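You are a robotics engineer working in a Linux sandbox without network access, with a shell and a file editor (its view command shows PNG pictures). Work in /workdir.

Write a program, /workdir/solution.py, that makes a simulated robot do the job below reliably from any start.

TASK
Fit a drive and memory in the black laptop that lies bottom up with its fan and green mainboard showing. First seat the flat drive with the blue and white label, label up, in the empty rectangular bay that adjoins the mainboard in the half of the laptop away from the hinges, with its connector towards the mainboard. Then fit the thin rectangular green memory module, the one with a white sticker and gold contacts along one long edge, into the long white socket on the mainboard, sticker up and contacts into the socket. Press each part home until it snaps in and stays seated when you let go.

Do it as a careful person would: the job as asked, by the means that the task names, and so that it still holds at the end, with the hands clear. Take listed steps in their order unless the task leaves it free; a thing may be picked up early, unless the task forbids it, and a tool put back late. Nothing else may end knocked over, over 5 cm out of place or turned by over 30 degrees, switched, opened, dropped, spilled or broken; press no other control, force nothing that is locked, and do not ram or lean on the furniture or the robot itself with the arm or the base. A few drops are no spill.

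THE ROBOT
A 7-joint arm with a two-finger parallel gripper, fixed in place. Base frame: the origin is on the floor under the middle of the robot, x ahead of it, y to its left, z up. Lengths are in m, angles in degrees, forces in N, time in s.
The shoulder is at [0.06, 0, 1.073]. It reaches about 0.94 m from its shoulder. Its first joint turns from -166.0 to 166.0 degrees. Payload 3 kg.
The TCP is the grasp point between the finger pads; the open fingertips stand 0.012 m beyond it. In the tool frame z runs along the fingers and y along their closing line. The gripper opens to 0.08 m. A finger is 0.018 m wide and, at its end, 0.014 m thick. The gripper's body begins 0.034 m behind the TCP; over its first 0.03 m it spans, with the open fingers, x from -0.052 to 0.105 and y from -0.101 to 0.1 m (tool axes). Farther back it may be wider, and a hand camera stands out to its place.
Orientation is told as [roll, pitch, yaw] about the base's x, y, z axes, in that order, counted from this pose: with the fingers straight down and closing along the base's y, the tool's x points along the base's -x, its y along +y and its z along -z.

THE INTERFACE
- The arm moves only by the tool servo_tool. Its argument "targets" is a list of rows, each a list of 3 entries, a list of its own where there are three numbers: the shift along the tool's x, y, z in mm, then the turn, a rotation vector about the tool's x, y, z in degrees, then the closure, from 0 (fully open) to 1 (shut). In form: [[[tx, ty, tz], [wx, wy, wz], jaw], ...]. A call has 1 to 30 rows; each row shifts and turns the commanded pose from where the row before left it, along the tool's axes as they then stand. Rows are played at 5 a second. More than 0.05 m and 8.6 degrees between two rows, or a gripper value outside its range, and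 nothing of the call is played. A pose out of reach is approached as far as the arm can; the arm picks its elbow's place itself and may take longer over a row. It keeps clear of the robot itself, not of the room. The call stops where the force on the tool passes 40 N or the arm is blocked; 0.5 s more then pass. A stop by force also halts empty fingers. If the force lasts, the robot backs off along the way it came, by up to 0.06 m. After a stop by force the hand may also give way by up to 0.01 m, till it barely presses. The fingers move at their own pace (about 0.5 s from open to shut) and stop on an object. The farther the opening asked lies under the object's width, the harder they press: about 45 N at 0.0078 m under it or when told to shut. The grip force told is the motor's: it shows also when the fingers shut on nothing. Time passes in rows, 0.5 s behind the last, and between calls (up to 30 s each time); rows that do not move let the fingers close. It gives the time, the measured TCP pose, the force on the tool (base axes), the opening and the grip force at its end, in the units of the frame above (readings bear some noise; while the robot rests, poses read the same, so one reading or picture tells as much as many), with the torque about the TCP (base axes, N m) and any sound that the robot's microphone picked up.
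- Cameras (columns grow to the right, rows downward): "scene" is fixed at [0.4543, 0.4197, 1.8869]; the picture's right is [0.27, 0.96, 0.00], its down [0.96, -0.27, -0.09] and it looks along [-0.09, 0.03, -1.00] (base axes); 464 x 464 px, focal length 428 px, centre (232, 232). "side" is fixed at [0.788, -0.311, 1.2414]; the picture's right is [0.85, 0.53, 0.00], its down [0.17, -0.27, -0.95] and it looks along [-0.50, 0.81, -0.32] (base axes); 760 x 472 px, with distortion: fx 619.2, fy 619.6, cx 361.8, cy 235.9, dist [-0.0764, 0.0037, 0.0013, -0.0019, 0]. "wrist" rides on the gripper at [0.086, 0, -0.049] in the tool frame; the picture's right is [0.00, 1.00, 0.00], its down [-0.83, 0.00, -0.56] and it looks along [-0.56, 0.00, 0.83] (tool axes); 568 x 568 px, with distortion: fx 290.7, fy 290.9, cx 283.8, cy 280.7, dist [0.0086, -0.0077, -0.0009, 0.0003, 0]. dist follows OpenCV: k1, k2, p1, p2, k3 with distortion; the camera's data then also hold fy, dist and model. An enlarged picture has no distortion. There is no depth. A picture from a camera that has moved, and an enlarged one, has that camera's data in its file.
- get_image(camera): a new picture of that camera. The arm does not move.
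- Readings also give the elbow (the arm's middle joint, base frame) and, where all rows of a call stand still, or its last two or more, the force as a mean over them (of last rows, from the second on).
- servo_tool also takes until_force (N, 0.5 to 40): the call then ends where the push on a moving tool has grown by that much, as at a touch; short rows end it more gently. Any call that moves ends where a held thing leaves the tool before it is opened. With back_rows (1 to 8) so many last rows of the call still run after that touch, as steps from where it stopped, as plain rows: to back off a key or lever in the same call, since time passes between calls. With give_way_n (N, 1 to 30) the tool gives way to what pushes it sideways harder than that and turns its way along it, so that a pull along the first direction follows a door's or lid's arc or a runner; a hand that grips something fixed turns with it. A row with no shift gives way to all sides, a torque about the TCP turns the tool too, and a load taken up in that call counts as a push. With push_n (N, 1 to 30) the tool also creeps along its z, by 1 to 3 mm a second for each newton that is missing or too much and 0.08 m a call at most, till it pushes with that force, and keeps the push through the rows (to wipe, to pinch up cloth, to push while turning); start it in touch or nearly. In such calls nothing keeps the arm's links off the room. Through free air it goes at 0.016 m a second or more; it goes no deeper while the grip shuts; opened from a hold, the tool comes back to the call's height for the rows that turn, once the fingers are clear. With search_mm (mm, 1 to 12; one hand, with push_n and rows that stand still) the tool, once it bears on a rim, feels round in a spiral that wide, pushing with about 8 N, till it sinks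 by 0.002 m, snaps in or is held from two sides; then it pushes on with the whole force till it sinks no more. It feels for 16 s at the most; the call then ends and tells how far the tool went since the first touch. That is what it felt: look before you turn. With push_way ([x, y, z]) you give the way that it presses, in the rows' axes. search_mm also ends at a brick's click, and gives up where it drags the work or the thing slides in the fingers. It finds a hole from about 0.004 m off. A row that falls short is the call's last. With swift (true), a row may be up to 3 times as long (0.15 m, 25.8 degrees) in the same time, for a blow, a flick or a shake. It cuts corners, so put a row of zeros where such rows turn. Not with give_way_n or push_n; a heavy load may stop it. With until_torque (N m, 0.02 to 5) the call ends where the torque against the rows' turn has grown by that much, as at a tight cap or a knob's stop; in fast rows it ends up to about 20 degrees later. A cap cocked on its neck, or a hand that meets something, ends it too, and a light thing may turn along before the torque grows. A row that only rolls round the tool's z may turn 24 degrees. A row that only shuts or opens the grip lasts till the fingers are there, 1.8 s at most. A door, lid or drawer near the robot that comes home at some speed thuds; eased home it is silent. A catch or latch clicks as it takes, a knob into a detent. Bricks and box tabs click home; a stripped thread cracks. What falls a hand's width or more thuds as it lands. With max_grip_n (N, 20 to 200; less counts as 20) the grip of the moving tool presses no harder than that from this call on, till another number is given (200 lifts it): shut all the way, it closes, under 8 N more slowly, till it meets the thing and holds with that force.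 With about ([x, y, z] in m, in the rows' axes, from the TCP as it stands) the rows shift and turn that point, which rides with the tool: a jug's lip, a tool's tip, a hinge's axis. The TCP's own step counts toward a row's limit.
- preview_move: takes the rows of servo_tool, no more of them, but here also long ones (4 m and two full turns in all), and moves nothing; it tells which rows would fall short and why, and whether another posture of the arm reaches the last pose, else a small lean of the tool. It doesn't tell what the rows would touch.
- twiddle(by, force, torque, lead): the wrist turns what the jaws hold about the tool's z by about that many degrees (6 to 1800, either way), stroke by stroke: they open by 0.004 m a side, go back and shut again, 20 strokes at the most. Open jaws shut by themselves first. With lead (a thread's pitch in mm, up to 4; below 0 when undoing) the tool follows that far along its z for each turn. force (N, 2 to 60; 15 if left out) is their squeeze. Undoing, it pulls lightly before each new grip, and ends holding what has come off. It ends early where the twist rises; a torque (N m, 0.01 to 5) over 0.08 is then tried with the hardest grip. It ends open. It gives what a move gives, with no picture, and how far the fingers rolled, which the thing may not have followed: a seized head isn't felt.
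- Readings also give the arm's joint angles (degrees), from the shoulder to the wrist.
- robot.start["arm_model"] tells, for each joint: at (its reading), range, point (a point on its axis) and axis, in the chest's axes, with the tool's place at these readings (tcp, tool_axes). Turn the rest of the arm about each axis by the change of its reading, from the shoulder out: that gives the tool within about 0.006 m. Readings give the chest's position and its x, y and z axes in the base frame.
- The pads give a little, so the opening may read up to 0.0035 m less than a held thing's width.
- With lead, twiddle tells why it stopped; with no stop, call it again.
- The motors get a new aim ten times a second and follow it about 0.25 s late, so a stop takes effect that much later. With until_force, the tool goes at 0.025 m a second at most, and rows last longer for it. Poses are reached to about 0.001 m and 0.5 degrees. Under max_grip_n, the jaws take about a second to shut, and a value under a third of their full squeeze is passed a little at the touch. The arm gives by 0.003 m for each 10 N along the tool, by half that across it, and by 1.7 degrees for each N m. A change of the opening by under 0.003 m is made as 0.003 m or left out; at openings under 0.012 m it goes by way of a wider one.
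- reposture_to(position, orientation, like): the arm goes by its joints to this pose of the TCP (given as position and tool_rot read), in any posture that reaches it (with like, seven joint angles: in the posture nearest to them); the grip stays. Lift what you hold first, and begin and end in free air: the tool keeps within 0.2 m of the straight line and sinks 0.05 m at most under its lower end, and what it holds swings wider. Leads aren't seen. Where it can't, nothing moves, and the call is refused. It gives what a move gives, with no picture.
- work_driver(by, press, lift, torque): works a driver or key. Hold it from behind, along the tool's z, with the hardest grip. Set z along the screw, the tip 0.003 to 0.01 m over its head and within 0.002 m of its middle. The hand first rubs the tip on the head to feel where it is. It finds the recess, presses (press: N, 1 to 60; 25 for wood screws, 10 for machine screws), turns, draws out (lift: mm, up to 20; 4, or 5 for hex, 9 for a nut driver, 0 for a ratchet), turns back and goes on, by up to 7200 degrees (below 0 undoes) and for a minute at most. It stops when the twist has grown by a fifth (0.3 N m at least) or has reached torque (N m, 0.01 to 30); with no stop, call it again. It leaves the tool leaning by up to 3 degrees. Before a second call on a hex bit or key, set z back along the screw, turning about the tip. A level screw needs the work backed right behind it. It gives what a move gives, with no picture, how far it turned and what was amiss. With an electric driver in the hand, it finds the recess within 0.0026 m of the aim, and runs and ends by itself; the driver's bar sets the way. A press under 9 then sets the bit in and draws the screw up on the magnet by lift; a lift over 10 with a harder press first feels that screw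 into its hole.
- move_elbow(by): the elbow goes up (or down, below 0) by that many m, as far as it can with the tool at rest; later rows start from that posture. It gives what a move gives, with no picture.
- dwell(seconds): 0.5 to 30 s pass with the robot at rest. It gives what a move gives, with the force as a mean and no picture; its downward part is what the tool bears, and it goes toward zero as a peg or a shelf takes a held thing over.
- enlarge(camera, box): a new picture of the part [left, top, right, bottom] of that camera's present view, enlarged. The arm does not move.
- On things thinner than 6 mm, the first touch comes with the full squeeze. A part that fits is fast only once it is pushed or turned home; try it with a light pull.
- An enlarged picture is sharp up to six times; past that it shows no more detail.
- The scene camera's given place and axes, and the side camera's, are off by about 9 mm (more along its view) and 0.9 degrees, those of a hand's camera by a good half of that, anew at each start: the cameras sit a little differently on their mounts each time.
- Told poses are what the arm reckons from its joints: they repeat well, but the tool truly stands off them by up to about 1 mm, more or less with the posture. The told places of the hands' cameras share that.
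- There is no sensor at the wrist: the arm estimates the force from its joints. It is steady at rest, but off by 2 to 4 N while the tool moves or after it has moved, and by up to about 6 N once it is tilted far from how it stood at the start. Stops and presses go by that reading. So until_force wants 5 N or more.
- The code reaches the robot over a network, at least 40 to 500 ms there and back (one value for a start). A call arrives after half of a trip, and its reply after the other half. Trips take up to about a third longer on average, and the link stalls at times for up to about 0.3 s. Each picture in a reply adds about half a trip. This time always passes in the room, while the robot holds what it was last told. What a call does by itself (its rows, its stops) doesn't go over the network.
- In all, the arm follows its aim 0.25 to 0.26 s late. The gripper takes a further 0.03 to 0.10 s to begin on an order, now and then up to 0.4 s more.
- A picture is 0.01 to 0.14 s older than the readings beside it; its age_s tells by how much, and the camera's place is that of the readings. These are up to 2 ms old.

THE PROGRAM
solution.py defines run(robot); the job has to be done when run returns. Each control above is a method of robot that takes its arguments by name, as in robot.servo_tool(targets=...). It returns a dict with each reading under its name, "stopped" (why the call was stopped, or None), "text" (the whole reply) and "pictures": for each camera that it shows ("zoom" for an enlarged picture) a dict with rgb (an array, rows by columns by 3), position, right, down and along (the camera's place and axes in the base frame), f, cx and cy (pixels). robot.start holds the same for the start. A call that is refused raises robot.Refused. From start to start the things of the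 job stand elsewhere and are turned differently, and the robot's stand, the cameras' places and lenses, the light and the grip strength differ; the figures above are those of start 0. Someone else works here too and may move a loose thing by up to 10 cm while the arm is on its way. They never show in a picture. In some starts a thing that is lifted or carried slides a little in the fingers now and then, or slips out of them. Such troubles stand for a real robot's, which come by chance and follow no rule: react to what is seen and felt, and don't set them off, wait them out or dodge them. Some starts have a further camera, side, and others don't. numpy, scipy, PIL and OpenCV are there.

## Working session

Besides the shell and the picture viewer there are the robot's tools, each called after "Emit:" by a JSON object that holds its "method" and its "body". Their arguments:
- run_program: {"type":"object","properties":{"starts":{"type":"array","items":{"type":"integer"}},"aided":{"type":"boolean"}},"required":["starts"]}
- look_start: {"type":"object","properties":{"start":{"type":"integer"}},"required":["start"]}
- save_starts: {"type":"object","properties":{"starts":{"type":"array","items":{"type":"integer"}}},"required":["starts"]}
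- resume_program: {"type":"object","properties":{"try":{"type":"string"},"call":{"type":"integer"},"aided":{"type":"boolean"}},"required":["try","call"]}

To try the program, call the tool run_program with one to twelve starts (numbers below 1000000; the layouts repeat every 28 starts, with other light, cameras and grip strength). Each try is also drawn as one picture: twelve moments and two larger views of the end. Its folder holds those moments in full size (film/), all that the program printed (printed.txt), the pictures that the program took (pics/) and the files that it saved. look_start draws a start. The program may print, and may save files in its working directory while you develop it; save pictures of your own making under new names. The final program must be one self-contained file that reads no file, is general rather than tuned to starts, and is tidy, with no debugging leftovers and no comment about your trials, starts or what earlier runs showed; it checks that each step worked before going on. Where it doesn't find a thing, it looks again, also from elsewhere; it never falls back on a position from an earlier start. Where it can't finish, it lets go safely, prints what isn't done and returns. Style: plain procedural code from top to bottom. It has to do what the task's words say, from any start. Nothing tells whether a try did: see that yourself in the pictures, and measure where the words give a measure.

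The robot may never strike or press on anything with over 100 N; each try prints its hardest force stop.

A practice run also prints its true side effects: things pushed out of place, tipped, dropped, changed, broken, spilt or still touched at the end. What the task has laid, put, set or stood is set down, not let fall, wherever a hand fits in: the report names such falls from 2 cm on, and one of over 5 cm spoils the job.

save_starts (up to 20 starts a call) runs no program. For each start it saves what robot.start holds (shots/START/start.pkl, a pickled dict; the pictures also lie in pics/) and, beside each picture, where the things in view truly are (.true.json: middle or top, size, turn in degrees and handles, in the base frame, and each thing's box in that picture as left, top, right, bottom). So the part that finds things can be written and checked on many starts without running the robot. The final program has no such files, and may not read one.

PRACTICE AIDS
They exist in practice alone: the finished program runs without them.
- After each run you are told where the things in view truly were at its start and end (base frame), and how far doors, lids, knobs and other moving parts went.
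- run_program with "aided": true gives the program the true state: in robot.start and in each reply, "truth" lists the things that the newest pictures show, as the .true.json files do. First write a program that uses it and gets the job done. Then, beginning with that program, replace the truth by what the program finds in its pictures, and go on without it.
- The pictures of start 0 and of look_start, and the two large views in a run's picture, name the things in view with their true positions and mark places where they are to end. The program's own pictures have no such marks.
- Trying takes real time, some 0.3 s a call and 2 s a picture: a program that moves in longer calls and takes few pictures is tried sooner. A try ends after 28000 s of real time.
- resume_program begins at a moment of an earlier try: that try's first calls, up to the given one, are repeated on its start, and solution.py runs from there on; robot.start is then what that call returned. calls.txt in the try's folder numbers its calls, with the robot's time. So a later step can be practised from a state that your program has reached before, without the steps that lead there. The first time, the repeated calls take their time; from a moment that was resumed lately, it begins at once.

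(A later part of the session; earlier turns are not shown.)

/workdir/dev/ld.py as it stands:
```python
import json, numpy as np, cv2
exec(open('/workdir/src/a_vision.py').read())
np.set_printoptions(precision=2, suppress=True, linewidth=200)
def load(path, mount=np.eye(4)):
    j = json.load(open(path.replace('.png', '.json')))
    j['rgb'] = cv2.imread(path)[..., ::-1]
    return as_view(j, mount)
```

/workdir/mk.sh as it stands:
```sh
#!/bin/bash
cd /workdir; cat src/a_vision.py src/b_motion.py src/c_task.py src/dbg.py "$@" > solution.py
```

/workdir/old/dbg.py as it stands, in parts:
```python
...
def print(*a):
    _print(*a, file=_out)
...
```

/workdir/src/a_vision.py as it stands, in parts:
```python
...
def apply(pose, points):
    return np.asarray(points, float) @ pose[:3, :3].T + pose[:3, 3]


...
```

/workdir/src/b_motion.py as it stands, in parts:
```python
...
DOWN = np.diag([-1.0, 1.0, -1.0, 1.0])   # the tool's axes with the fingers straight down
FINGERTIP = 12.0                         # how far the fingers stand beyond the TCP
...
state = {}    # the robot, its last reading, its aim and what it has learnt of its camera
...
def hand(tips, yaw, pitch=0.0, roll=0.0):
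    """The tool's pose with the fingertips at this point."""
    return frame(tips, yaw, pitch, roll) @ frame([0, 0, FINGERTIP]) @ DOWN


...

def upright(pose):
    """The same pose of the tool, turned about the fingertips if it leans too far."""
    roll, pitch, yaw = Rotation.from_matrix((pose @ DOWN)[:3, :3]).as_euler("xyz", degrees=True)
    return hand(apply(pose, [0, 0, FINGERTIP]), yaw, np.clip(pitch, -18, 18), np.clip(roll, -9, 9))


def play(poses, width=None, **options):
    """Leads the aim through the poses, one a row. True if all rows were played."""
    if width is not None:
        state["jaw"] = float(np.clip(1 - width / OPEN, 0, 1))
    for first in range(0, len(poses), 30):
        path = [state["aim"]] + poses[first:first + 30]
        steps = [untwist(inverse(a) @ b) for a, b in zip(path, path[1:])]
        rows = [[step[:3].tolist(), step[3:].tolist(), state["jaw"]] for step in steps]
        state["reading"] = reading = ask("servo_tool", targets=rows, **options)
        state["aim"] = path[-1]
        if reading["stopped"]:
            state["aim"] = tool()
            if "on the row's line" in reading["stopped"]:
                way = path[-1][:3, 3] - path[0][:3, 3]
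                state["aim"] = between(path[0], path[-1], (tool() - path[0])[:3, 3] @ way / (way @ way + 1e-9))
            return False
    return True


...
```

Emit:
{"method": "run_program", "body": {"starts": [112,113,114,115,116,117,118,119]}}

```text
start 112: the program ran to its end; ended at 182 s after 94 calls; force stops 0; side effects: none; picture: runs/027_start112/film.png
truly, at the start (base frame, m): opened laptop middle [0.578, 0.507, 0.814], turned -162.0 degrees; 480 GB drive middle [0.184, 0.566, 0.803], turned -45.0 degrees; 8 GB memory module middle [0.354, 0.354, 0.801], turned -45.0 degrees
truly, at the end (base frame, m): opened laptop middle [0.578, 0.507, 0.814], turned -162.0 degrees; 480 GB drive middle [0.513, 0.465, 0.815], turned -162.0 degrees; black aerial lead middle [0.483, 0.477, 0.811]; grey aerial lead middle [0.483, 0.471, 0.811]; laptop lid middle [0.58, 0.499, 0.803], turned to -0.0 degrees (shut 0.0, open 135.0); 8 GB memory module middle [0.627, 0.472, 0.816], turned -162.0 degrees; cooling fan middle [0.673, 0.573, 0.814], turned to 0.0 degrees (shut 0.0, open 360.0); clock battery plug middle [0.719, 0.473, 0.816], turned -162.0 degrees; clock battery lead middle [0.727, 0.488, 0.818]; clock battery middle [0.749, 0.508, 0.819], turned -162.0 degrees; wireless card middle [0.679, 0.328, 0.801], turned -33.0 degrees; usb board middle [0.373, 0.692, 0.803], turned 174.0 degrees; small screw middle [0.429, 0.735, 0.802], turned 85.0 degrees; power jack board middle [0.509, 0.774, 0.803], turned -113.0 degrees; small mainboard plug middle [0.787, 0.69, 0.801], turned -13.0 degrees; wide mainboard plug middle [0.816, 0.682, 0.801], turned -29.0 degrees
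truly, parts that move: laptop lid turns from 0 (shut) to 135 (open) degrees: -0 at the start, -0 to -0 on the way, -0 at the end; cooling fan turns from 0 (shut) to 360 (open) degrees: -0 at the start, -0 to -0 on the way, 0 at the end; middle top drawer slides from 0 (shut) to 340 (open) mm: 0 at the start, 0 to 0 on the way, 0 at the end; right top drawer slides from 0 (shut) to 340 (open) mm: 0 at the start, 0 to 0 on the way, 0 at the end
Done: the drive and the memory module have snapped in and stay seated.

start 113: the program ran to its end; ended at 360 s after 179 calls; force stops 0; side effects: none; picture: runs/027_start113/film.png
truly, at the start (base frame, m): opened laptop middle [0.57, 0.585, 0.814], turned -148.0 degrees; 8 GB memory module middle [0.318, 0.389, 0.801], turned -45.0 degrees; 480 GB drive middle [0.148, 0.601, 0.803], turned -45.0 degrees; grey aerial lead middle [0.487, 0.528, 0.811]; black aerial lead middle [0.486, 0.534, 0.811]; usb board middle [0.338, 0.728, 0.803], turned 174.0 degrees; laptop lid middle [0.574, 0.578, 0.803], turned to -0.0 degrees (shut 0.0, open 135.0)
truly, at the end (base frame, m): opened laptop middle [0.57, 0.586, 0.814], turned -148.0 degrees; 480 GB drive middle [0.517, 0.529, 0.815], turned -148.0 degrees; black aerial lead middle [0.486, 0.534, 0.811]; grey aerial lead middle [0.487, 0.528, 0.811]; laptop lid middle [0.574, 0.578, 0.803], turned to -0.0 degrees (shut 0.0, open 135.0); 8 GB memory module middle [0.626, 0.563, 0.816], turned -149.0 degrees; cooling fan middle [0.647, 0.672, 0.814], turned to 0.0 degrees (shut 0.0, open 360.0); clock battery plug middle [0.715, 0.586, 0.816], turned -148.0 degrees; clock battery lead middle [0.719, 0.603, 0.818]; clock battery middle [0.737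, 0.628, 0.819], turned -148.0 degrees; wireless card middle [0.643, 0.363, 0.801], turned -33.0 degrees; small screw middle [0.394, 0.771, 0.802], turned 85.0 degrees; power jack board middle [0.474, 0.81, 0.803], turned -113.0 degrees; usb board middle [0.338, 0.728, 0.803], turned 174.0 degrees; small mainboard plug middle [0.752, 0.726, 0.801], turned -13.0 degrees; wide mainboard plug middle [0.78, 0.717, 0.801], turned -29.0 degrees
truly, parts that move: laptop lid turns from 0 (shut) to 135 (open) degrees: -0 at the start, -0 to -0 on the way, -0 at the end; cooling fan turns from 0 (shut) to 360 (open) degrees: -0 at the start, -0 to -0 on the way, 0 at the end; middle top drawer slides from 0 (shut) to 340 (open) mm: 0 at the start, 0 to 0 on the way, 0 at the end; right top drawer slides from 0 (shut) to 340 (open) mm: 0 at the start, 0 to 0 on the way, 0 at the end
Done: the drive and the memory module have snapped in and stay seated.

start 114: the program ran to its end; ended at 197 s after 108 calls; force stops 0; side effects: none; picture: runs/027_start114/film.png
truly, at the start (base frame, m): opened laptop middle [0.563, 0.506, 0.814], turned 52.0 degrees; 480 GB drive middle [0.255, 0.566, 0.803], turned -45.0 degrees; clock battery middle [0.421, 0.409, 0.819], turned 52.0 degrees
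truly, at the end (base frame, m): opened laptop middle [0.563, 0.507, 0.814], turned 52.0 degrees; 480 GB drive middle [0.593, 0.577, 0.815], turned 52.0 degrees; black aerial lead middle [0.624, 0.584, 0.811]; grey aerial lead middle [0.621, 0.59, 0.811]; laptop lid middle [0.556, 0.512, 0.803], turned to -0.0 degrees (shut 0.0, open 135.0); 8 GB memory module middle [0.502, 0.508, 0.816], turned 52.0 degrees; cooling fan middle [0.52, 0.398, 0.814], turned to 0.0 degrees (shut 0.0, open 360.0); small screw middle [0.5, 0.735, 0.802], turned 85.0 degrees; usb board middle [0.444, 0.692, 0.803], turned 174.0 degrees; clock battery middle [0.421, 0.409, 0.819], turned 52.0 degrees; power jack board middle [0.58, 0.774, 0.803], turned -113.0 degrees; small screw middle [0.48, 0.792, 0.802], turned 155.0 degrees; small screw middle [0.479, 0.818, 0.802], turned 125.0 degrees; small screw middle [0.434, 0.806, 0.802], turned 15.0 degrees; wireless card middle [0.75, 0.328, 0.801], turned -33.0 degrees; small mainboard plug middle [0.858, 0.69, 0.801], turned -13.0 degrees
truly, parts that move: laptop lid turns from 0 (shut) to 135 (open) degrees: -0 at the start, -0 to -0 on the way, -0 at the end; cooling fan turns from 0 (shut) to 360 (open) degrees: -0 at the start, -0 to -0 on the way, 0 at the end; right top drawer slides from 0 (shut) to 340 (open) mm: 0 at the start, 0 to 0 on the way, 0 at the end
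Done: the drive and the memory module have snapped in and stay seated.

start 115: the program ran to its end; ended at 220 s after 100 calls; force stops 0; side effects: none; picture: runs/027_start115/film.png
truly, at the start (base frame, m): opened laptop middle [0.512, 0.477, 0.814], turned 148.0 degrees; 8 GB memory module middle [0.354, 0.354, 0.801], turned -45.0 degrees; clock battery lead middle [0.593, 0.35, 0.818]; clock battery middle [0.623, 0.345, 0.819], turned 148.0 degrees
truly, at the end (base frame, m): opened laptop middle [0.512, 0.477, 0.814], turned 148.0 degrees; 480 GB drive middle [0.438, 0.5, 0.815], turned 148.0 degrees; black aerial lead middle [0.428, 0.53, 0.811]; grey aerial lead middle [0.423, 0.527, 0.811]; laptop lid middle [0.507, 0.47, 0.803], turned to -0.0 degrees (shut 0.0, open 135.0); 8 GB memory module middle [0.516, 0.416, 0.816], turned 148.0 degrees; cooling fan middle [0.624, 0.445, 0.814], turned to 0.0 degrees (shut 0.0, open 360.0); usb board middle [0.373, 0.692, 0.803], turned 174.0 degrees; small screw middle [0.429, 0.735, 0.802], turned 85.0 degrees; clock battery middle [0.622, 0.345, 0.819], turned 148.0 degrees; power jack board middle [0.509, 0.774, 0.803], turned -113.0 degrees; small screw middle [0.409, 0.792, 0.802], turned 155.0 degrees; wireless card middle [0.679, 0.328, 0.801], turned -33.0 degrees; small screw middle [0.363, 0.806, 0.802], turned 15.0 degrees; small screw middle [0.408, 0.818, 0.802], turned 125.0 degrees; small screw middle [0.364, 0.824, 0.802], turned 95.0 degrees
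truly, parts that move: laptop lid turns from 0 (shut) to 135 (open) degrees: -0 at the start, -0 to -0 on the way, -0 at the end; cooling fan turns from 0 (shut) to 360 (open) degrees: -0 at the start, -0 to -0 on the way, 0 at the end; right top drawer slides from 0 (shut) to 340 (open) mm: 0 at the start, 0 to 0 on the way, 0 at the end
Done: the drive and the memory module have snapped in and stay seated.

start 116: the program ran to its end; ended at 213 s after 96 calls; force stops 0; side effects: none; picture: runs/027_start116/film.png
truly, at the start (base frame, m): opened laptop middle [0.505, 0.565, 0.814], turned 139.0 degrees; 480 GB drive middle [0.184, 0.636, 0.803], turned -45.0 degrees; 8 GB memory module middle [0.353, 0.424, 0.801], turned -45.0 degrees
truly, at the end (base frame, m): opened laptop middle [0.505, 0.565, 0.814], turned 139.0 degrees; 480 GB drive middle [0.436, 0.599, 0.815], turned 139.0 degrees; black aerial lead middle [0.431, 0.63, 0.811]; grey aerial lead middle [0.425, 0.628, 0.811]; laptop lid middle [0.5, 0.559, 0.803], turned to -0.0 degrees (shut 0.0, open 135.0); 8 GB memory module middle [0.5, 0.505, 0.816], turned 139.0 degrees; usb board middle [0.373, 0.763, 0.803], turned 174.0 degrees; cooling fan middle [0.611, 0.517, 0.814], turned to 0.0 degrees (shut 0.0, open 360.0); small screw middle [0.429, 0.806, 0.802], turned 85.0 degrees; power jack board middle [0.509, 0.845, 0.803], turned -113.0 degrees; clock battery middle [0.595, 0.418, 0.819], turned 139.0 degrees; small screw middle [0.409, 0.863, 0.802], turned 155.0 degrees; small screw middle [0.362, 0.877, 0.802], turned 15.0 degrees; small screw middle [0.408, 0.889, 0.802], turned 125.0 degrees; small screw middle [0.363, 0.895, 0.802], turned 95.0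 degrees; small screw middle [0.33, 0.9, 0.802], turned 65.0 degrees
truly, parts that move: laptop lid turns from 0 (shut) to 135 (open) degrees: -0 at the start, -0 to -0 on the way, -0 at the end; cooling fan turns from 0 (shut) to 360 (open) degrees: -0 at the start, -0 to -0 on the way, 0 at the end; middle top drawer slides from 0 (shut) to 340 (open) mm: 0 at the start, 0 to 0 on the way, 0 at the end; middle second drawer slides from 0 (shut) to 340 (open) mm: 0 at the start, 0 to 0 on the way, 0 at the end; right top drawer slides from 0 (shut) to 340 (open) mm: 0 at the start, 0 to 0 on the way, 0 at the end
Done: the drive and the memory module have snapped in and stay seated.

start 117: the program ran to its end; ended at 168 s after 88 calls; force stops 0; side effects: none; picture: runs/027_start117/film.png
truly, at the start (base frame, m): opened laptop middle [0.573, 0.455, 0.814], turned -46.0 degrees; 8 GB memory module middle [0.354, 0.283, 0.801], turned -45.0 degrees; wireless card middle [0.679, 0.257, 0.801], turned -33.0 degrees; black aerial lead middle [0.642, 0.385, 0.811]; grey aerial lead middle [0.647, 0.387, 0.811]
truly, at the end (base frame, m): opened laptop middle [0.573, 0.455, 0.814], turned -46.0 degrees; 480 GB drive middle [0.639, 0.416, 0.815], turned -45.0 degrees; grey aerial lead middle [0.648, 0.386, 0.811]; black aerial lead middle [0.642, 0.384, 0.811]; laptop lid middle [0.579, 0.461, 0.803], turned to -0.0 degrees (shut 0.0, open 135.0); 8 GB memory module middle [0.583, 0.515, 0.816], turned -46.0 degrees; wireless card middle [0.679, 0.257, 0.801], turned -33.0 degrees; cooling fan middle [0.472, 0.512, 0.814], turned to 0.0 degrees (shut 0.0, open 360.0); small mainboard plug middle [0.787, 0.62, 0.801], turned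 -13.0 degrees; clock battery middle [0.496, 0.609, 0.819], turned -46.0 degrees; wide mainboard plug middle [0.816, 0.611, 0.801], turned -29.0 degrees; brown cloth-wrapped lead middle [0.871, 0.567, 0.802]; red tester screwdriver middle [0.84, 0.292, 0.811], turned -78.0 degrees; small jack board plug middle [0.903, 0.523, 0.801], turned -45.0 degrees; black power lead middle [0.862, 0.599, 0.802]; wide usb board plug middle [0.923, 0.52, 0.801], turned -43.0 degrees
truly, parts that move: laptop lid turns from 0 (shut) to 135 (open) degrees: -0 at the start, -0 to -0 on the way, -0 at the end; cooling fan turns from 0 (shut) to 360 (open) degrees: -0 at the start, -0 to -0 on the way, 0 at the end; right top drawer slides from 0 (shut) to 340 (open) mm: 0 at the start, 0 to 0 on the way, 0 at the end
Done: the drive and the memory module have snapped in and stay seated.

start 118: the program ran to its end; ended at 203 s after 97 calls; force stops 0; side effects: none; picture: runs/027_start118/film.png
truly, at the start (base frame, m): opened laptop middle [0.536, 0.627, 0.814], turned -146.0 degrees; 8 GB memory module middle [0.353, 0.424, 0.801], turned -45.0 degrees; wireless card middle [0.679, 0.399, 0.801], turned -33.0 degrees; grey aerial lead middle [0.455, 0.565, 0.811]
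truly, at the end (base frame, m): opened laptop middle [0.536, 0.627, 0.814], turned -146.0 degrees; 480 GB drive middle [0.486, 0.568, 0.815], turned -146.0 degrees; black aerial lead middle [0.454, 0.571, 0.811]; grey aerial lead middle [0.455, 0.565, 0.811]; laptop lid middle [0.541, 0.62, 0.803], turned to -0.0 degrees (shut 0.0, open 135.0); 8 GB memory module middle [0.593, 0.607, 0.816], turned -146.0 degrees; cooling fan middle [0.609, 0.717, 0.814], turned to 0.0 degrees (shut 0.0, open 360.0); clock battery plug middle [0.681, 0.634, 0.816], turned -146.0 degrees; clock battery lead middle [0.684, 0.65, 0.818]; clock battery middle [0.701, 0.676, 0.819], turned -146.0 degrees; usb board middle [0.373, 0.763, 0.803], turned 174.0 degrees; small screw middle [0.429, 0.806, 0.802], turned 85.0 degrees; power jack board middle [0.509, 0.845, 0.803], turned -113.0 degrees; wireless card middle [0.679, 0.399, 0.801], turned -33.0 degrees; small screw middle [0.409, 0.863, 0.802], turned 155.0 degrees; small screw middle [0.408, 0.889, 0.802], turned 125.0 degrees
truly, parts that move: laptop lid turns from 0 (shut) to 135 (open) degrees: -0 at the start, -0 to -0 on the way, -0 at the end; cooling fan turns from 0 (shut) to 360 (open) degrees: -0 at the start, -0 to -0 on the way, 0 at the end; right top drawer slides from 0 (shut) to 340 (open) mm: 0 at the start, 0 to 0 on the way, 0 at the end
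Done: the drive and the memory module have snapped in and stay seated.

start 119: the program ran to its end; ended at 160 s after 93 calls; force stops 0; side effects: none; picture: runs/027_start119/film.png
truly, at the start (base frame, m): opened laptop middle [0.393, 0.42, 0.814], turned -67.0 degrees; 480 GB drive middle [0.113, 0.566, 0.803], turned -45.0 degrees; 8 GB memory module middle [0.283, 0.354, 0.801], turned -45.0 degrees; cooling fan middle [0.319, 0.51, 0.814], turned to -0.0 degrees (shut 0.0, open 360.0); laptop lid middle [0.401, 0.424, 0.803], turned to -0.0 degrees (shut 0.0, open 135.0); clock battery middle [0.376, 0.591, 0.819], turned -67.0 degrees; black aerial lead middle [0.432, 0.329, 0.811]; grey aerial lead middle [0.438, 0.329, 0.811]; usb board middle [0.302, 0.692, 0.803], turned 174.0 degrees
truly, at the end (base frame, m): opened laptop middle [0.393, 0.42, 0.814], turned -67.0 degrees; 480 GB drive middle [0.441, 0.36, 0.815], turned -67.0 degrees; grey aerial lead middle [0.438, 0.329, 0.811]; black aerial lead middle [0.432, 0.329, 0.811]; laptop lid middle [0.401, 0.423, 0.803], turned to -0.0 degrees (shut 0.0, open 135.0); 8 GB memory module middle [0.424, 0.472, 0.816], turned -67.0 degrees; wireless card middle [0.608, 0.328, 0.801], turned -33.0 degrees; clock battery plug middle [0.414, 0.564, 0.816], turned -67.0 degrees; cooling fan middle [0.319, 0.51, 0.814], turned to 0.0 degrees (shut 0.0, open 360.0); clock battery lead middle [0.399, 0.57, 0.818]; clock battery middle [0.377, 0.591, 0.819], turned -67.0 degrees; red tester screwdriver middle [0.769, 0.363, 0.811], turned -78.0 degrees; usb board middle [0.302, 0.692, 0.803], turned 174.0 degrees; small screw middle [0.358, 0.736, 0.802], turned 85.0 degrees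; power jack board middle [0.438, 0.774, 0.803], turned -113.0 degrees; grey precision screwdriver middle [0.847, 0.366, 0.809], turned 60.0 degrees
truly, parts that move: cooling fan turns from 0 (shut) to 360 (open) degrees: -0 at the start, -0 to -0 on the way, 0 at the end; laptop lid turns from 0 (shut) to 135 (open) degrees: -0 at the start, -0 to -0 on the way, -0 at the end; right top drawer slides from 0 (shut) to 340 (open) mm: 0 at the start, 0 to 0 on the way, 0 at the end
Done: the drive and the memory module have snapped in and stay seated.
```

```bash
cd /workdir && ./brief.py 027 | cut -c1-900
```

```text
027_start112   DRIVE [284 -197 -12 0 0 117] grip L0 carry@19 glide@27 [-0.1 -0.3 0.1 -0.3 0 0.2] press@36 SNAP21.8 [0.1 0 0.1 -0.2 0.1 0.2] 
  MEMORY [296 28 -15 0 -0.1 117] grip L0 carry@60 MOVED2.0(#63) glide@70 [-0.1 -0.1 1.2 0.9 -0.6 0] press@77 SNAP17.5 [0.1 -0.1 0.2 2.1 0 -0.3] [0.1 0 0.1 -0.2 0.1 0.2] 
  minq {'laptop': 0.74, 'drive': 0.97, 'memory': 0.92} Done: th
027_start113   DRIVE [277 -254 -12 0 0 103] grip L0 carry@19 #21 LOST [253 -233 -12 0 0 93] grip L0 carry@33 #34 LOST [256 -233 -12 0 0 95] grip L0 carry@46 #48 LOST [92 -81 5.3 0.1 0.5 33] grip L0 carry@58 glide@66 [0.1 -0.1 0.1 -0.1 -0.1 0] press@72 SNAP24. [0 0 0.1 -0.1 0 0] 
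  MEMORY [353 -14 -15 -0.1 0 103] grip (0,0,0,30)L7 carry@96 #98 LOST [286 -11 -15 0 0.1 150] grip (0,0,0,30)L7 carry@110 #112 LOST [258 -9.7 -15 0 0.1 171] grip (0,0,0,30)L7 carry@124 #126 LOST [224 -6.7 -3.6 -23 6.1 -148] grip (0,0,0,30)L7 carry@138 #139 LOST [229 -7.1 -4.4 -20 5.9 -150] grip (0,0,0,30)L7 carry@149 [0.3 0 2.0 0.9 -1.4 0.2] press@162 SNAP15.6 [-0.2 -0.2 -0.2 0.7 0.2 -0.4] [0 0 0.1 -0.1 0 0] 
  minq {'laptop': 0.86, 'drive': 0.97, 'memory': 0.92} Done: th
027_start114   DRIVE [-217 260 -12 0 0 -97] grip L7 carry@19 MOVED3.1(#22) glide@27 [-0.1 0.2 0.1 -0.2 0 -0.1] press@33 SNAP22.7 [0.2 0 0.1 -0.1 -0.1 0] 
  MEMORY [-170 -34 -15 0 0 -97] grip L0 carry@59 #60 LOST [-164 -21 -15 0 0 -107] grip L0 carry@72 MOVED2.0(#76) glide@83 [0.1 0.2 0.9 -0.3 -0.3 -0.2] press@91 SNAP19.1 [0.4 -0.1 -0.7 1.2 -0.6 0.1] [0.2 0 0.1 -0.1 -0.1 0] 
  minq {'laptop': 0.85, 'drive': 0.97, 'memory': 0.85} Done: th
027_start115   DRIVE [251 83 -12 0 0 167] grip L0 carry@20 #22 LOST [51 14 3.5 2.7 -4.4 30] grip L0 carry@32 glide@40 [0.3 0.4 0 -0.4 0.1 0.1] press@46 SNAP19.9 [0.1 0 0.2 -0.1 0.2 0] 
  MEMORY [103 140 -15 -0.2 0 167] grip L0 carry@69 MOVED2.5(#73) [-0.1 -0.2 1.1 1.3 -0.9 0.1] press@83 SNAP20.6 [0.1 0.1 0.6 1.9 -1.1 0.4] [0.1 0.1 0.2 -0.1 0.1 0] 
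  minq {'laptop': 0.78, 'drive': 0.97, 'memory': 0.96} Done: th
027_start116   DRIVE [215 139 -12 0 0 176] grip L0 carry@19 glide@32 [0.8 0.6 -0.1 -0.3 0.2 0.1] press@41 SNAP9.6 [0.1 0.1 0.3 -0.1 0.1 0.1] 
  MEMORY [57 157 -15 -0.1 0 176] grip L0 carry@61 MOVED1.8(#65) glide@72 [0.3 -0.1 0.5 0.2 -0.7 0.1] press@79 SNAP17.4 [0 -0.1 0 1.1 -1.1 0.4] [0.1 0.1 0.3 -0.3 0.1 0.1] 
  minq {'laptop': 0.84, 'drive': 0.97, 'memory': 0.85} Done: th
027_start117   DRIVE [-374 -271 -12 0 0 0.6] grip L0 carry@19 glide@27 [0 -0.4 0.2 -0.2 -0.2 0.2] press@34 SNAP11.8 [0.1 -0.1 0.2 0 -0.1 0.2] 
  MEMORY [6.3 -327 -16 0.1 -0.1 0.5] grip L0 carry@55 glide@65 [0.1 -0.4 1.3 -0.7 -1.0 -0.2] press@71 SNAP17.3 [0 -0.1 0.2 -0.9 -0.5 -0.2] [0.2 0 0.1 -0.1 0 0.2] 
  minq {'laptop': 0.83, 'drive': 0.97, 'memory': 0.85} Done: th
027_start118   DRIVE [212 -226 -13 0 0 101] grip L0 carry@19 glide@27 [0.2 -0.6 0 0 0 0.1] press@36 SNAP25.8 [0 0 0 0 0 0.1] 
  MEMORY [300 16 -15 -0.1 0 101] grip (0,0,0,30)L7 carry@61 MOVED1.8(#65) [0.2 0.2 1.6 0.8 -0.3 0.2] press@79 SNAP16.8 [-0.2 -0.2 -0.1 0.6 0.1 -0.4] [0 0 0 -0.1 0 0.1] 
  minq {'laptop': 0.71, 'drive': 0.97, 'memory': 0.96} Done: th
027_start119   DRIVE [-317 -222 -12 0 0 22] grip L0 carry@19 MOVED3.8(#22) glide@29 [0.1 0 0.1 -0.2 -0.1 -0.1] press@38 SNAP20.4 [0.1 0 0.1 0 -0.1 -0.1] 
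  MEMORY [55 -177 -15 0.2 0 22] grip L0 carry@60 glide@71 [-0.1 0 1.4 -0.7 -0.6 -0.3] press@77 SNAP17.7 [0.1 -0.1 0.1 -0.6 -0.3 -0.1] [0.1 0 0.1 0 -0.1 -0.1] 
  minq {'laptop': 0.84, 'drive': 0.97, 'memory': 0.91} Done: th
```

View /workdir/runs/027_start113/film.png

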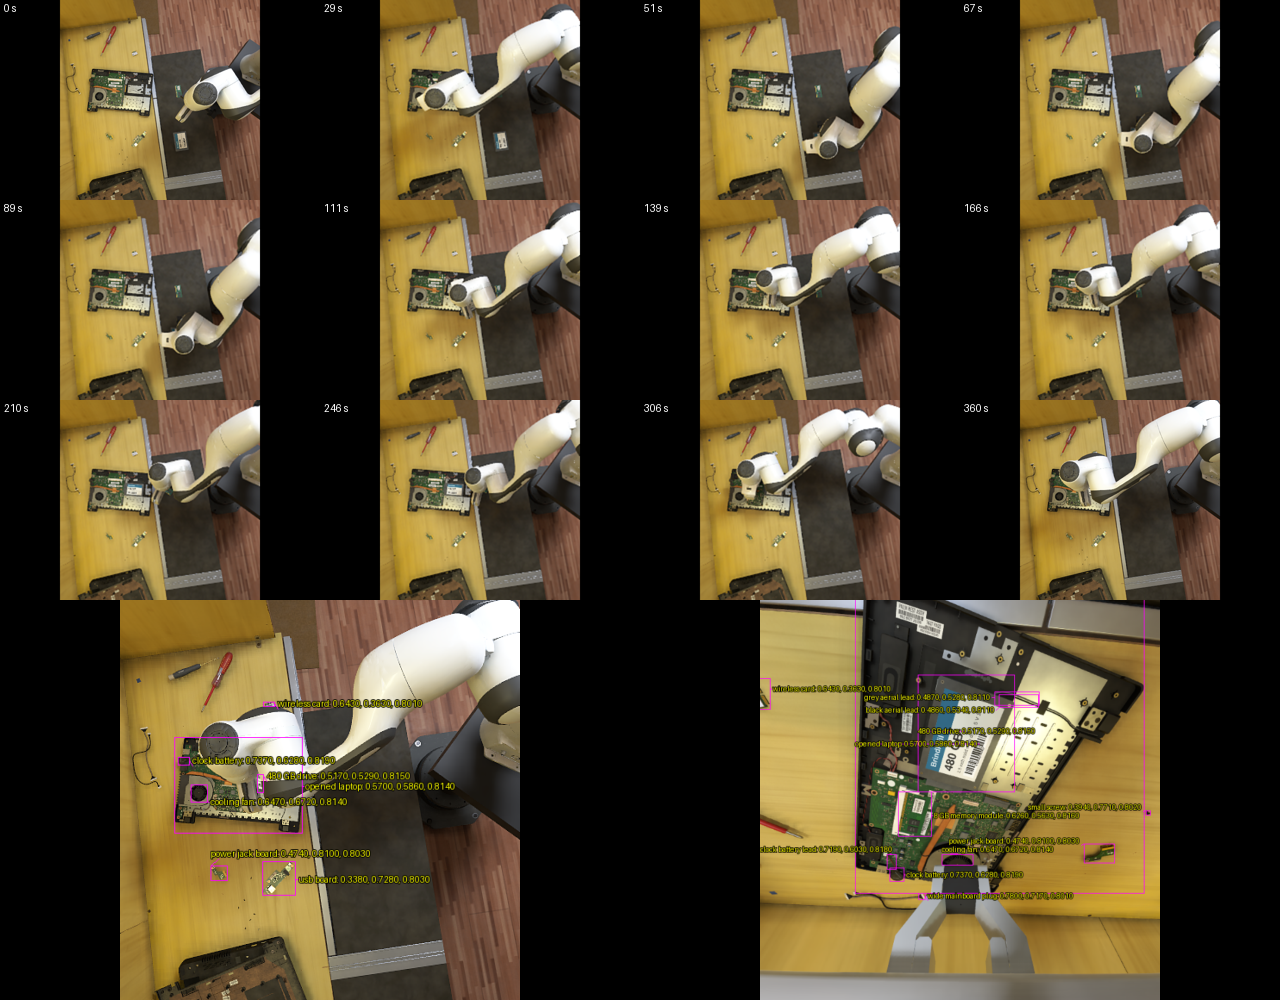

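```bash
cd /workdir && awk '/@179/,/@219/' runs/026_start12/log.txt | cut -c1-170 | head -80; ls runs/026_start12 | grep -E 'view(17|18|19)'; python3 dev/vw.py /tmp/m.png 2 runs/026_start12/view179_mem.pkl runs/026_start12/view181_mem.pkl
```

```text
> grasp memory module @179
grip (0, -16.5, 90, 67.6) yaw 90 lean 0 wt -20 21 stretch 317 552 bench 799.7
  offset seat [-144.18  -93.49   -1.36    6.63  -20.88  -40.58]
 #180 t345 [-193.9  -58.2   48.8] [-9.0, -12.9, 79.0] F [ 1.9  0.4 -0.2] w74.3 g0 q4 153 q7 -3  
see memory #181 q0.96 n1 [-144.29  -93.44   -1.48    7.83  -21.45  -40.79] z 813.2 moved 0.2
 #182 t347 [-194.1  -58.4   30.5] [-8.8, -14.3, 78.8] F [2.3 0.4 0.9] w74.3 g0 q4 152 q7 2  
 #183 t348 [-194.1  -57.4   30.4] [-9.2, -14.6, 78.5] F [ 2.7 -0.5 -1.7] w74.3 g0 q4 152 q7 4  
 #184 t352 [-193.3  -57.8   22. ] [-9.2, -14.6, 78.6] F [3.6 0.6 0.5] w74.5 g0 q4 152 q7 4 touch 
 #185 t353 [-193.3  -57.6   21.9] [-9.2, -14.6, 78.6] F [3.8 0.4 0.4] w74.5 g1 q4 152 q7 4 touch 
 #186 t354 [-193.6  -57.6   22. ] [-9.2, -14.7, 78.7] F [7.2 1.2 0.3] w74.8 g1 q4 152 q7 4  
< grasp FALSE
> locate memory module @186
 #187 t357 [-195.   -58.1   60.8] [-9.2, -14.6, 78.5] F [ 1.4 -0.7 -0.9] w74.3 g0 q4 154 q7 -4  
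 #188 t359 [-165.4  -27.   113.7] [0.0, 0.0, 77.2] F [ 0.  -1.5 -0.1] w74.3 g0 q4 138 q7 -22  
see memory #189 q0.96 n1 [-145.35  -93.54   -1.33    6.66  -20.83  -40.99] z 813.3 moved 1.1
see laptop #189 q0.85 n1 [-0.37 -0.28  0.15 -0.07  0.   -0.11]
> grasp memory module @189
grip (0, -12, 90, 67.6) yaw 90 lean 0 wt -21 20 stretch 320 553 bench 799.7
  offset seat [-144.89  -93.63   -1.54    6.75  -20.8   -40.89]
 #190 t361 [-192.3  -55.6   49.9] [-9.1, -13.2, 78.5] F [1.2 0.6 0.6] w74.3 g0 q4 152 q7 1  
see memory #191 q0.96 n1 [-144.95  -93.44   -1.96    7.93  -21.12  -40.98] z 812.9 moved 0.5
 #192 t363 [-192.1  -55.6   30.9] [-9.0, -14.2, 78.4] F [ 1.6 -0.4  0.2] w74.3 g0 q4 151 q7 8  
 #193 t364 [-192.7  -54.    30.7] [-9.0, -14.7, 78.4] F [ 1.6  0.2 -0.3] w74.3 g0 q4 151 q7 8  
 #194 t368 [-192.   -53.4   21.9] [-9.1, -14.7, 78.4] F [2.5 0.5 2. ] w74.3 g0 q4 150 q7 10 touch 
 #195 t370 [-191.9  -53.5   22.1] [-9.1, -14.6, 78.3] F [2.9 0.4 0.9] w74.3 g0 q4 150 q7 10 touch 
 #196 t371 [-191.9  -53.4   22. ] [-9.0, -14.7, 78.4] F [3.  0.  0.9] w74.3 g0 q4 150 q7 10  
< grasp FALSE
> locate memory module @196
 #197 t373 [-191.8  -53.7   60.3] [-9.0, -14.7, 78.4] F [ 2.3  0.7 -2. ] w74.3 g0 q4 153 q7 -1  
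 #198 t375 [-165.4  -26.2  113.3] [-0.2, -0.2, 76.9] F [ 0.8 -0.3  0.1] w74.3 g0 q4 138 q7 -21  
see memory #199 q0.96 n1 [-144.94  -93.63   -1.46    6.45  -20.76  -40.98] z 813.4 moved 0.5
see laptop #199 q0.85 n1 [ 0.02  0.03 -0.05 -0.    0.01 -0.01]
> grasp memory module @199
grip (0, 0, 0, 30) yaw -0 lean 0 wt -108 -71 stretch 330 558 bench 799.7
  offset seat [-144.95  -93.68   -1.45    6.46  -20.77  -40.97]
 #200 t381 [-184.9  -44.3   51.9] [8.9, -16.5, -15.6] F [ 2.5  0.5 -0.3] w38.4 g0 q4 147 q7 113  
see memory #201 q0.96 n1 [-144.23  -93.87   -1.77    7.27  -20.56  -40.8 ] z 813.1 moved 0.8
 #202 t383 [-184.1  -44.6   30.6] [8.9, -16.5, -15.6] F [ 1.6  0.4 -0.4] w38.4 g0 q4 145 q7 119  
 #203 t384 [-184.2  -42.9   30.3] [8.9, -16.0, -15.6] F [1. 1. 0.] w38.4 g0 q4 145 q7 118  
 #204 t386 [-184.4  -42.9   28.5] [9.2, -15.9, -15.6] F [2.3 0.9 1.2] w38.4 g0 q4 145 q7 119 touch 
 #205 t388 [-184.5  -42.8   28.4] [9.2, -15.9, -15.6] F [1.2 0.6 1. ] w38.4 g0 q4 145 q7 119 touch 
 #206 t389 [-184.5  -42.8   28.4] [9.2, -15.9, -15.6] F [1.1 0.6 1.1] w38.4 g0 q4 145 q7 119  
< grasp FALSE
> locate memory module @206
 #207 t391 [-184.6  -43.2   60.8] [9.1, -16.0, -15.7] F [ 1.8  0.2 -1.3] w38.4 g0 q4 148 q7 109  
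 #208 t394 [-162.   -61.1  113.2] [0.1, -0.1, -13.4] F [ 0.3  0.8 -0.7] w38.4 g0 q4 140 q7 62  
see memory #209 q0.95 n1 [-144.52  -93.84   -2.56    5.88  -20.54  -40.97] z 812.3 moved 0.8
see laptop #209 q0.77 n7 [ 0.1   0.04 -0.04  0.08  0.05  0.09]
> grasp memory module @209
grip (0, 0, 90, 67.6) yaw 90 lean 0 wt -22 19 stretch 332 558 bench 799.7
  offset seat [-144.7   -93.59   -2.63    5.8   -20.62  -41.03]
 #210 t399 [-183.8  -46.1   51.8] [-8.8, -12.4, 77.8] F [ 1.5 -0.1 -0.7] w76.4 g0 q4 150 q7 0  
see memory #211 q0.96 n1 [-145.28  -93.15   -2.02    7.6   -21.21  -41.16] z 812.9 moved 1.0
 #212 t401 [-185.5  -45.4   33.8] [-8.7, -14.2, 78.1] F [1.8 0.5 0.5] w76.4 g0 q4 150 q7 7  
 #213 t402 [-185.   -44.5   33.9] [-9.2, -14.2, 78.2] F [ 0.8 -0.4  0.3] w76.4 g0 q4 149 q7 8  
 #214 t407 [-184.   -44.1   24.1] [-9.3, -14.2, 78.3] F [0.5 1.  1.8] w76.4 g0 q4 148 q7 11 touch 
 #215 t409 [-183.7  -44.6   24. ] [-9.3, -14.2, 78.2] F [1.  0.2 1.1] w76.4 g0 q4 148 q7 11 touch 
 #216 t410 [-183.7  -44.6   24. ] [-9.3, -14.3, 78.2] F [0.8 0.9 1.1] w76.4 g0 q4 148 q7 10  
< grasp FALSE
> locate memory module @216
 #217 t413 [-183.9  -44.9   60.7] [-9.3, -14.3, 78.2] F [ 2.3  0.7 -0.6] w76.4 g0 q4 151 q7 -0  
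 #218 t415 [-165.   -26.1  113.1] [0.2, -0.2, 75.9] F [1.5 0.1 0.1] w76.4 g0 q4 138 q7 -21  
see memory #219 q0.96 n1 [-145.4   -93.65   -1.27    6.34  -20.89  -41.1 ] z 813.6 moved 0.9
see laptop #219 q0.85 n1 [-0.29 -0.21  0.22 -0.09 -0.05 -0.08]
> grasp memory module @219
view179_lap.pkl
view179_mem.pkl
view181_mem.pkl
view189_lap.pkl
view189_mem.pkl
view191_mem.pkl
view199_lap.pkl
view199_mem.pkl
runs/026_start12/view179_mem.pkl q 0.96 found [ -8.79 -10.5    3.57  13.36 -16.77   0.26]
runs/026_start12/view181_mem.pkl q 0.96 found [-0.15 -0.05 -0.07  1.24 -0.15 -0.42]
```

View /tmp/m.png

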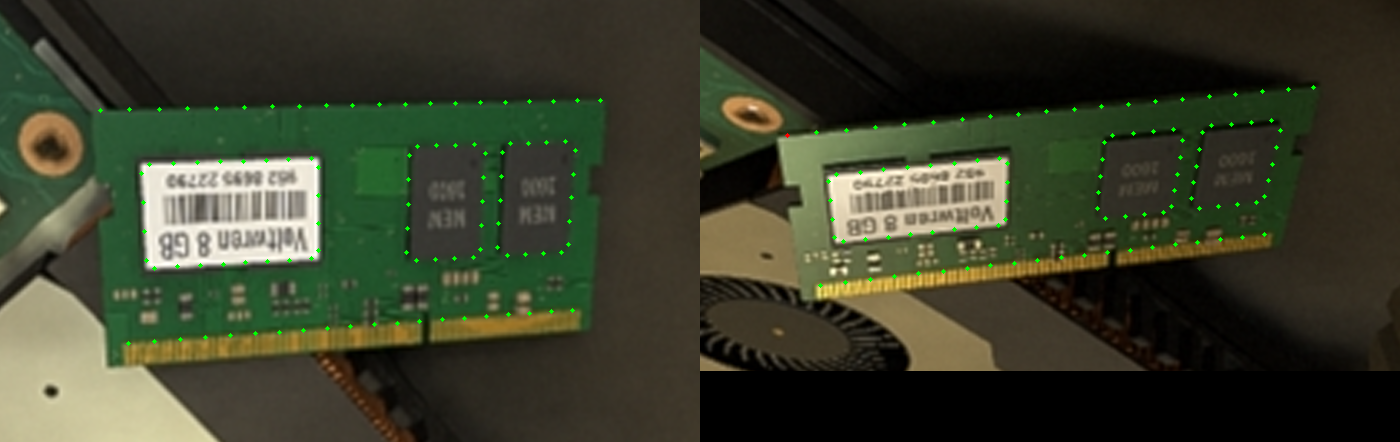

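```bash
cd /workdir && for r in 026_start14 026_start27; do cat runs/$r/printed.txt | tail -2 | cut -c1-600; grep -n 'NONE' runs/$r/log.txt | head -5; done
```

```text
fit True
mem @192 [-31 107  16   8] miss miss miss; mem @233 [-53  82  17   8]; mem @245 [190  14   1   0]; mem @260 [-22 113  17   7] miss miss; mem 5  NOT FOUND @354
35:see laptop #28 q0.00 n7 NONE [ 562.37  464.    800.28   -0.     -0.   -149.35]
54:see laptop #42 q0.00 n7 NONE [ 562.29  464.26  800.47    0.02   -0.02 -149.37]
103:see laptop #78 q0.00 n7 NONE [ 561.45  463.47  799.94   -0.32    0.1  -149.35]
420:see memory #295 q0.14 n93 NONE [396.55 408.19 810.28   0.     0.   -56.59]
422:see memory #297 q0.24 n93 NONE [396.55 408.19 810.28   0.     0.   -56.59]
fit True
mem @162 [-202   54    0    0]; mem @175 [-24  67  18   1] miss miss miss; mem @223 [-192  108    0    0]; mem @238 [-76  44  18   6] miss miss miss miss miss miss miss; mem @318 [-160    8   19    1]; mem @331 [-76  40  18   6] miss miss miss miss miss miss miss; mem 7  NOT FOUND @474
611:see memory #415 q0.23 n93 NONE [431.91 346.82 810.14   0.     0.   -30.27]
613:see memory #417 q0.22 n93 NONE [431.91 346.82 810.14   0.     0.   -30.27]
616:see memory #422 q0.00 n93 NONE [ 631.64  542.81  800.14   -0.     -0.   -135.  ]
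618:see memory #424 q0.23 n93 NONE [ 631.64  542.81  800.14   -0.     -0.   -135.  ]
620:see memory #426 q0.04 n93 NONE [580.14 548.34 800.14   0.     0.    35.  ]
```

```bash
cd /workdir && python3 - <<'E'
import pickle, cv2, numpy as np
ims=[]
for f in ('026_start14/view295_mem','026_start27/view415_mem'):
    v=pickle.load(open('runs/%s.pkl'%f,'rb'))[0]
    ims.append(cv2.resize(v['rgb'],(640,640)))
cv2.imwrite('/tmp/m.png',np.hstack(ims)[...,::-1])
E
sed -n 410,420p runs/026_start14/log.txt | cut -c1-200; sed -n 603,611p runs/026_start27/log.txt | cut -c1-200
```

```text
 #286 t510 [-22.8 111.6  34.1] [-1.9, -6.4, -40.1] F [-1.3 -0.2 -2.1] w76.3 g0 q4 92 q7 76  
 #287 t513 [-22.9 111.6  30. ] [-1.5, -6.5, -40.1] F [-0.6 -1.5 -3. ] w76.3 g0 q4 93 q7 76 touch 
 #288 t515 [-23.  111.2  29.7] [-1.4, -7.0, -40.2] F [-0.7 -1.1  2.4] w76.3 g0 q4 93 q7 77  
 #289 t516 [-23.1 111.3  29.6] [-1.3, -6.7, -40.2] F [ 1.8 -1.7  4.3] w66.5 g32 q4 93 q7 77  
 #290 t518 [-22.1 111.7  51. ] [-1.8, -6.6, -40.2] F [-0.4 -0.2 -1.7] w66.5 g32 q4 93 q7 76  
 #291 t523 [170.1 -34.6  47.9] [1.3, -0.3, 34.0] F [-2.1 -0.5 -0.8] w66.5 g32 q4 132 q7 20  
 #292 t524 [170.1 -34.6  47.9] [1.3, -0.3, 34.0] F [-2.  -0.7 -0.8] w74.5 g0 q4 132 q7 20  
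 #293 t526 [169.9 -34.6  61.8] [1.3, -0.3, 34.0] F [-1.6 -3.  -1.1] w74.5 g0 q4 132 q7 20  
> locate memory module @293
 #294 t528 [146.2 -35.7 110.3] [0.6, -0.4, 34.5] F [ 0.1 -2.2 -2. ] w74.5 g0 q4 127 q7 18  
see memory #295 q0.14 n93 NONE [396.55 408.19 810.28   0.     0.   -56.59]
 #408 t762 [-70.6  50.9  30.7] [4.8, -2.2, 120.8] F [-1.8  0.1 -0.1] w76.0 g0 q4 107 q7 -69  
 #409 t763 [-70.6  50.9  30.6] [4.8, -2.2, 120.8] F [-0.9  0.5 -0.6] w66.3 g34 q4 107 q7 -69  
 #410 t765 [-70.7  51.4  51.6] [4.8, -2.2, 120.8] F [-0.6  0.4 -1.5] w66.3 g34 q4 107 q7 -69  
 #411 t769 [-170.9   44.7   47.6] [-0.5, 0.3, 59.5] F [-1.6  0.7 -1.3] w66.3 g33 q4 133 q7 -9  
 #412 t770 [-170.9   44.7   47.6] [-0.5, 0.3, 59.5] F [-2.   0.7 -1.4] w74.4 g0 q4 133 q7 -9  
 #413 t772 [-170.9   44.5   62.5] [-0.5, 0.3, 59.5] F [-1.6  1.3 -0.8] w74.4 g0 q4 133 q7 -10  
> locate memory module @413
 #414 t774 [-158.3   49.9  110.4] [0.2, 0.0, 59.5] F [-1.5  1.1 -1.8] w74.4 g0 q4 130 q7 -12  
see memory #415 q0.23 n93 NONE [431.91 346.82 810.14   0.     0.   -30.27]
```

View /tmp/m.png

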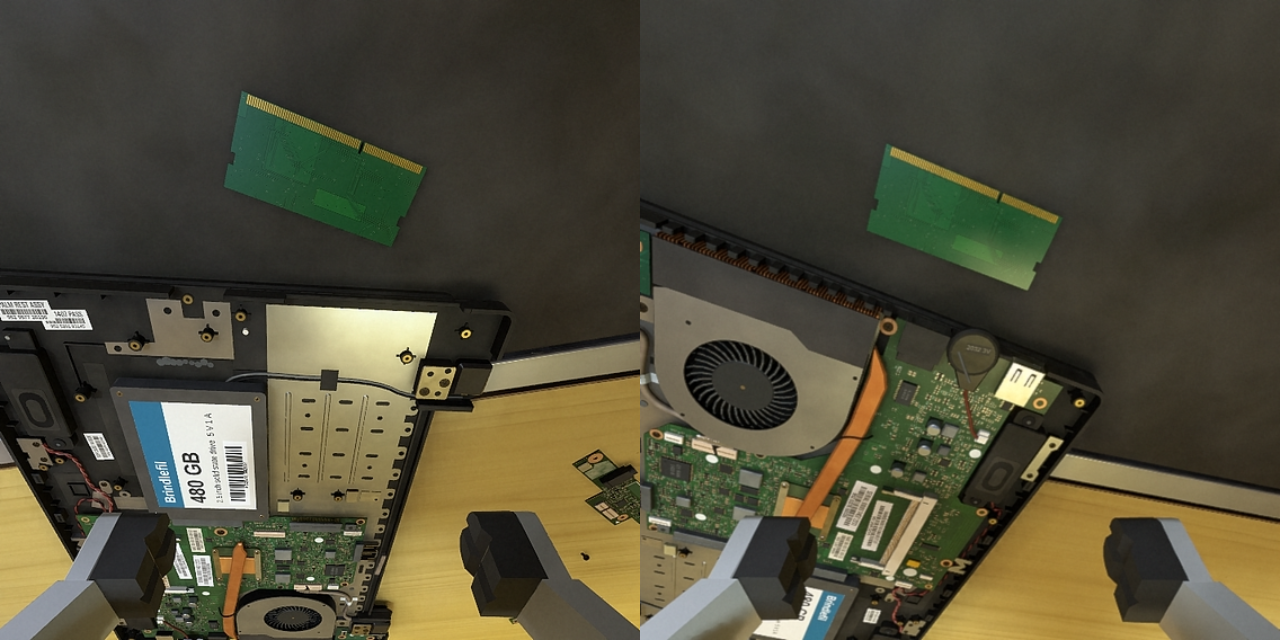

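```bash
cd /workdir && python3 - <<'E'
import re
s=open('src/b_motion.py').read()
old=s[s.index('def upright(pose):'):s.index('def play(')]
new='''def upright(pose):
    """The same pose of the tool, turned about the fingertips if it leans too far for their height over the bench."""
    roll, pitch, yaw = Rotation.from_matrix((pose @ DOWN)[:3, :3]).as_euler("xyz", degrees=True)
    tips = apply(pose, [0, 0, FINGERTIP])
    most_roll = np.clip(9 + tips[2] - state["bench"], 9, 21)
    return hand(tips, yaw, np.clip(pitch, -18, 18), np.clip(roll, -most_roll, most_roll))


'''
open('src/b_motion.py','w').write(s.replace(old,new))
E
grep -h 'NONE' runs/02[0-7]*/log.txt | grep -v laptop | sed 's/.*see \(...\).*NONE \[/\1 /; s/\]//' | awk '{printf "%s u=%.0f v=%.0f\n",$1,($2+$3)*.7071,($2-$3)*.7071}' | sort | uniq -c | sort -k4 | awk '{printf "%s %s %s; ", $2,$3,$4}'; echo; grep -l STOP runs/02[0-7]*/log.txt; ls shots | wc -l; cat src/exp6.py
```

```text
mem u=831 v=-105; dri u=480 v=-109; dri u=681 v=-138; mem u=624 v=-20; dri u=208 v=-201; dri u=594 v=-205; mem u=705 v=-31; mem u=706 v=-31; mem u=718 v=-36; mem u=716 v=-36; mem u=719 v=-37; dri u=589 v=-38; mem u=341 v=-397; mem u=340 v=-398; mem u=714 v=-4; dri u=431 v=-426; dri u=795 v=-475; dri u=652 v=-72; mem u=569 v=-8; mem u=830 v=-84; mem u=849 v=-9; dri u=483 v=-99; mem u=626 v=116; mem u=592 v=119; mem u=609 v=12; mem u=623 v=122; mem u=624 v=130; mem u=628 v=143; mem u=630 v=144; mem u=587 v=149; dri u=231 v=15; dri u=780 v=15; mem u=808 v=161; dri u=779 v=18; mem u=577 v=18; mem u=678 v=188; dri u=813 v=22; mem u=798 v=22; dri u=780 v=23; dri u=386 v=233; mem u=607 v=26; dri u=375 v=267; dri u=583 v=298; mem u=677 v=40; dri u=705 v=40; dri u=706 v=40; dri u=705 v=45; mem u=624 v=48; mem u=774 v=48; dri u=693 v=51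; mem u=754 v=53; dri u=693 v=53; mem u=759 v=57; mem u=551 v=60; dri u=373 v=61; mem u=829 v=61; dri u=675 v=62; mem u=830 v=63; mem u=836 v=65; mem u=837 v=66; mem u=835 v=67; mem u=837 v=67; dri u=794 v=78; dri u=636 v=95; dri u=627 v=97; 
runs/020_start20/log.txt
runs/021_start5/log.txt
runs/022_start0/log.txt
runs/022_start17/log.txt
runs/023_start0/log.txt
runs/023_start2/log.txt
runs/023_start21/log.txt
runs/023_start24/log.txt
runs/024_start0/log.txt
runs/025_start18/log.txt
runs/025_start3/log.txt
runs/025_start4/log.txt
runs/026_start12/log.txt
runs/026_start16/log.txt
runs/026_start3/log.txt
runs/027_start113/log.txt
runs/027_start114/log.txt
runs/027_start115/log.txt
40

def run(robot):
    restore(robot)
    part = MODULE
    e, grip = choose_grip(part, [])
    base = upright(places[part['name']] @ grip, 18)
    travel(raised(base, 28), 76)
    rng = np.random.default_rng(0)
    for step in (0.4, 0.8, 0.8, 2.0, 5.0):
        out = []
        for i in range(8):
            move(raised(base, 4 + step + rng.random()), 5)
            move(raised(base, -4 - step), step, until_force=6)
            s = str(state['reading']['stopped'])
            out.append(s[s.index('limit at'):][9:14] if 'limit at' in s else 'ok')
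        print(step, out)
    print(state['reading']['text'][:900])
    rise(50)
```

```bash
cd /workdir && ls runs/027_start113/film | head -30; ls runs/027_start114/pics | head
```

```text
00_0s.png
01_29s.png
02_51s.png
03_67s.png
04_89s.png
05_111s.png
06_139s.png
07_166s.png
08_210s.png
09_246s.png
10_306s.png
11_360s.png
000_scene.json
000_scene.png
000_side.json
000_side.png
000_wrist.json
000_wrist.png
003_zoom.json
003_zoom.png
005_zoom.json
005_zoom.png
```

```bash
cd /workdir && python3 - <<'E'
import cv2, numpy as np
a=cv2.imread('runs/027_start113/film/00_0s.png'); b=cv2.imread('runs/027_start114/pics/000_side.png'); print(a.shape,b.shape)
a=cv2.resize(a,(int(a.shape[1]*560/a.shape[0]),560)); b=cv2.resize(b,(int(b.shape[1]*560/b.shape[0]),560))
cv2.imwrite('/tmp/m.png',np.hstack([a,b]))
E
```

```text
(400, 640, 3) (472, 760, 3)
```

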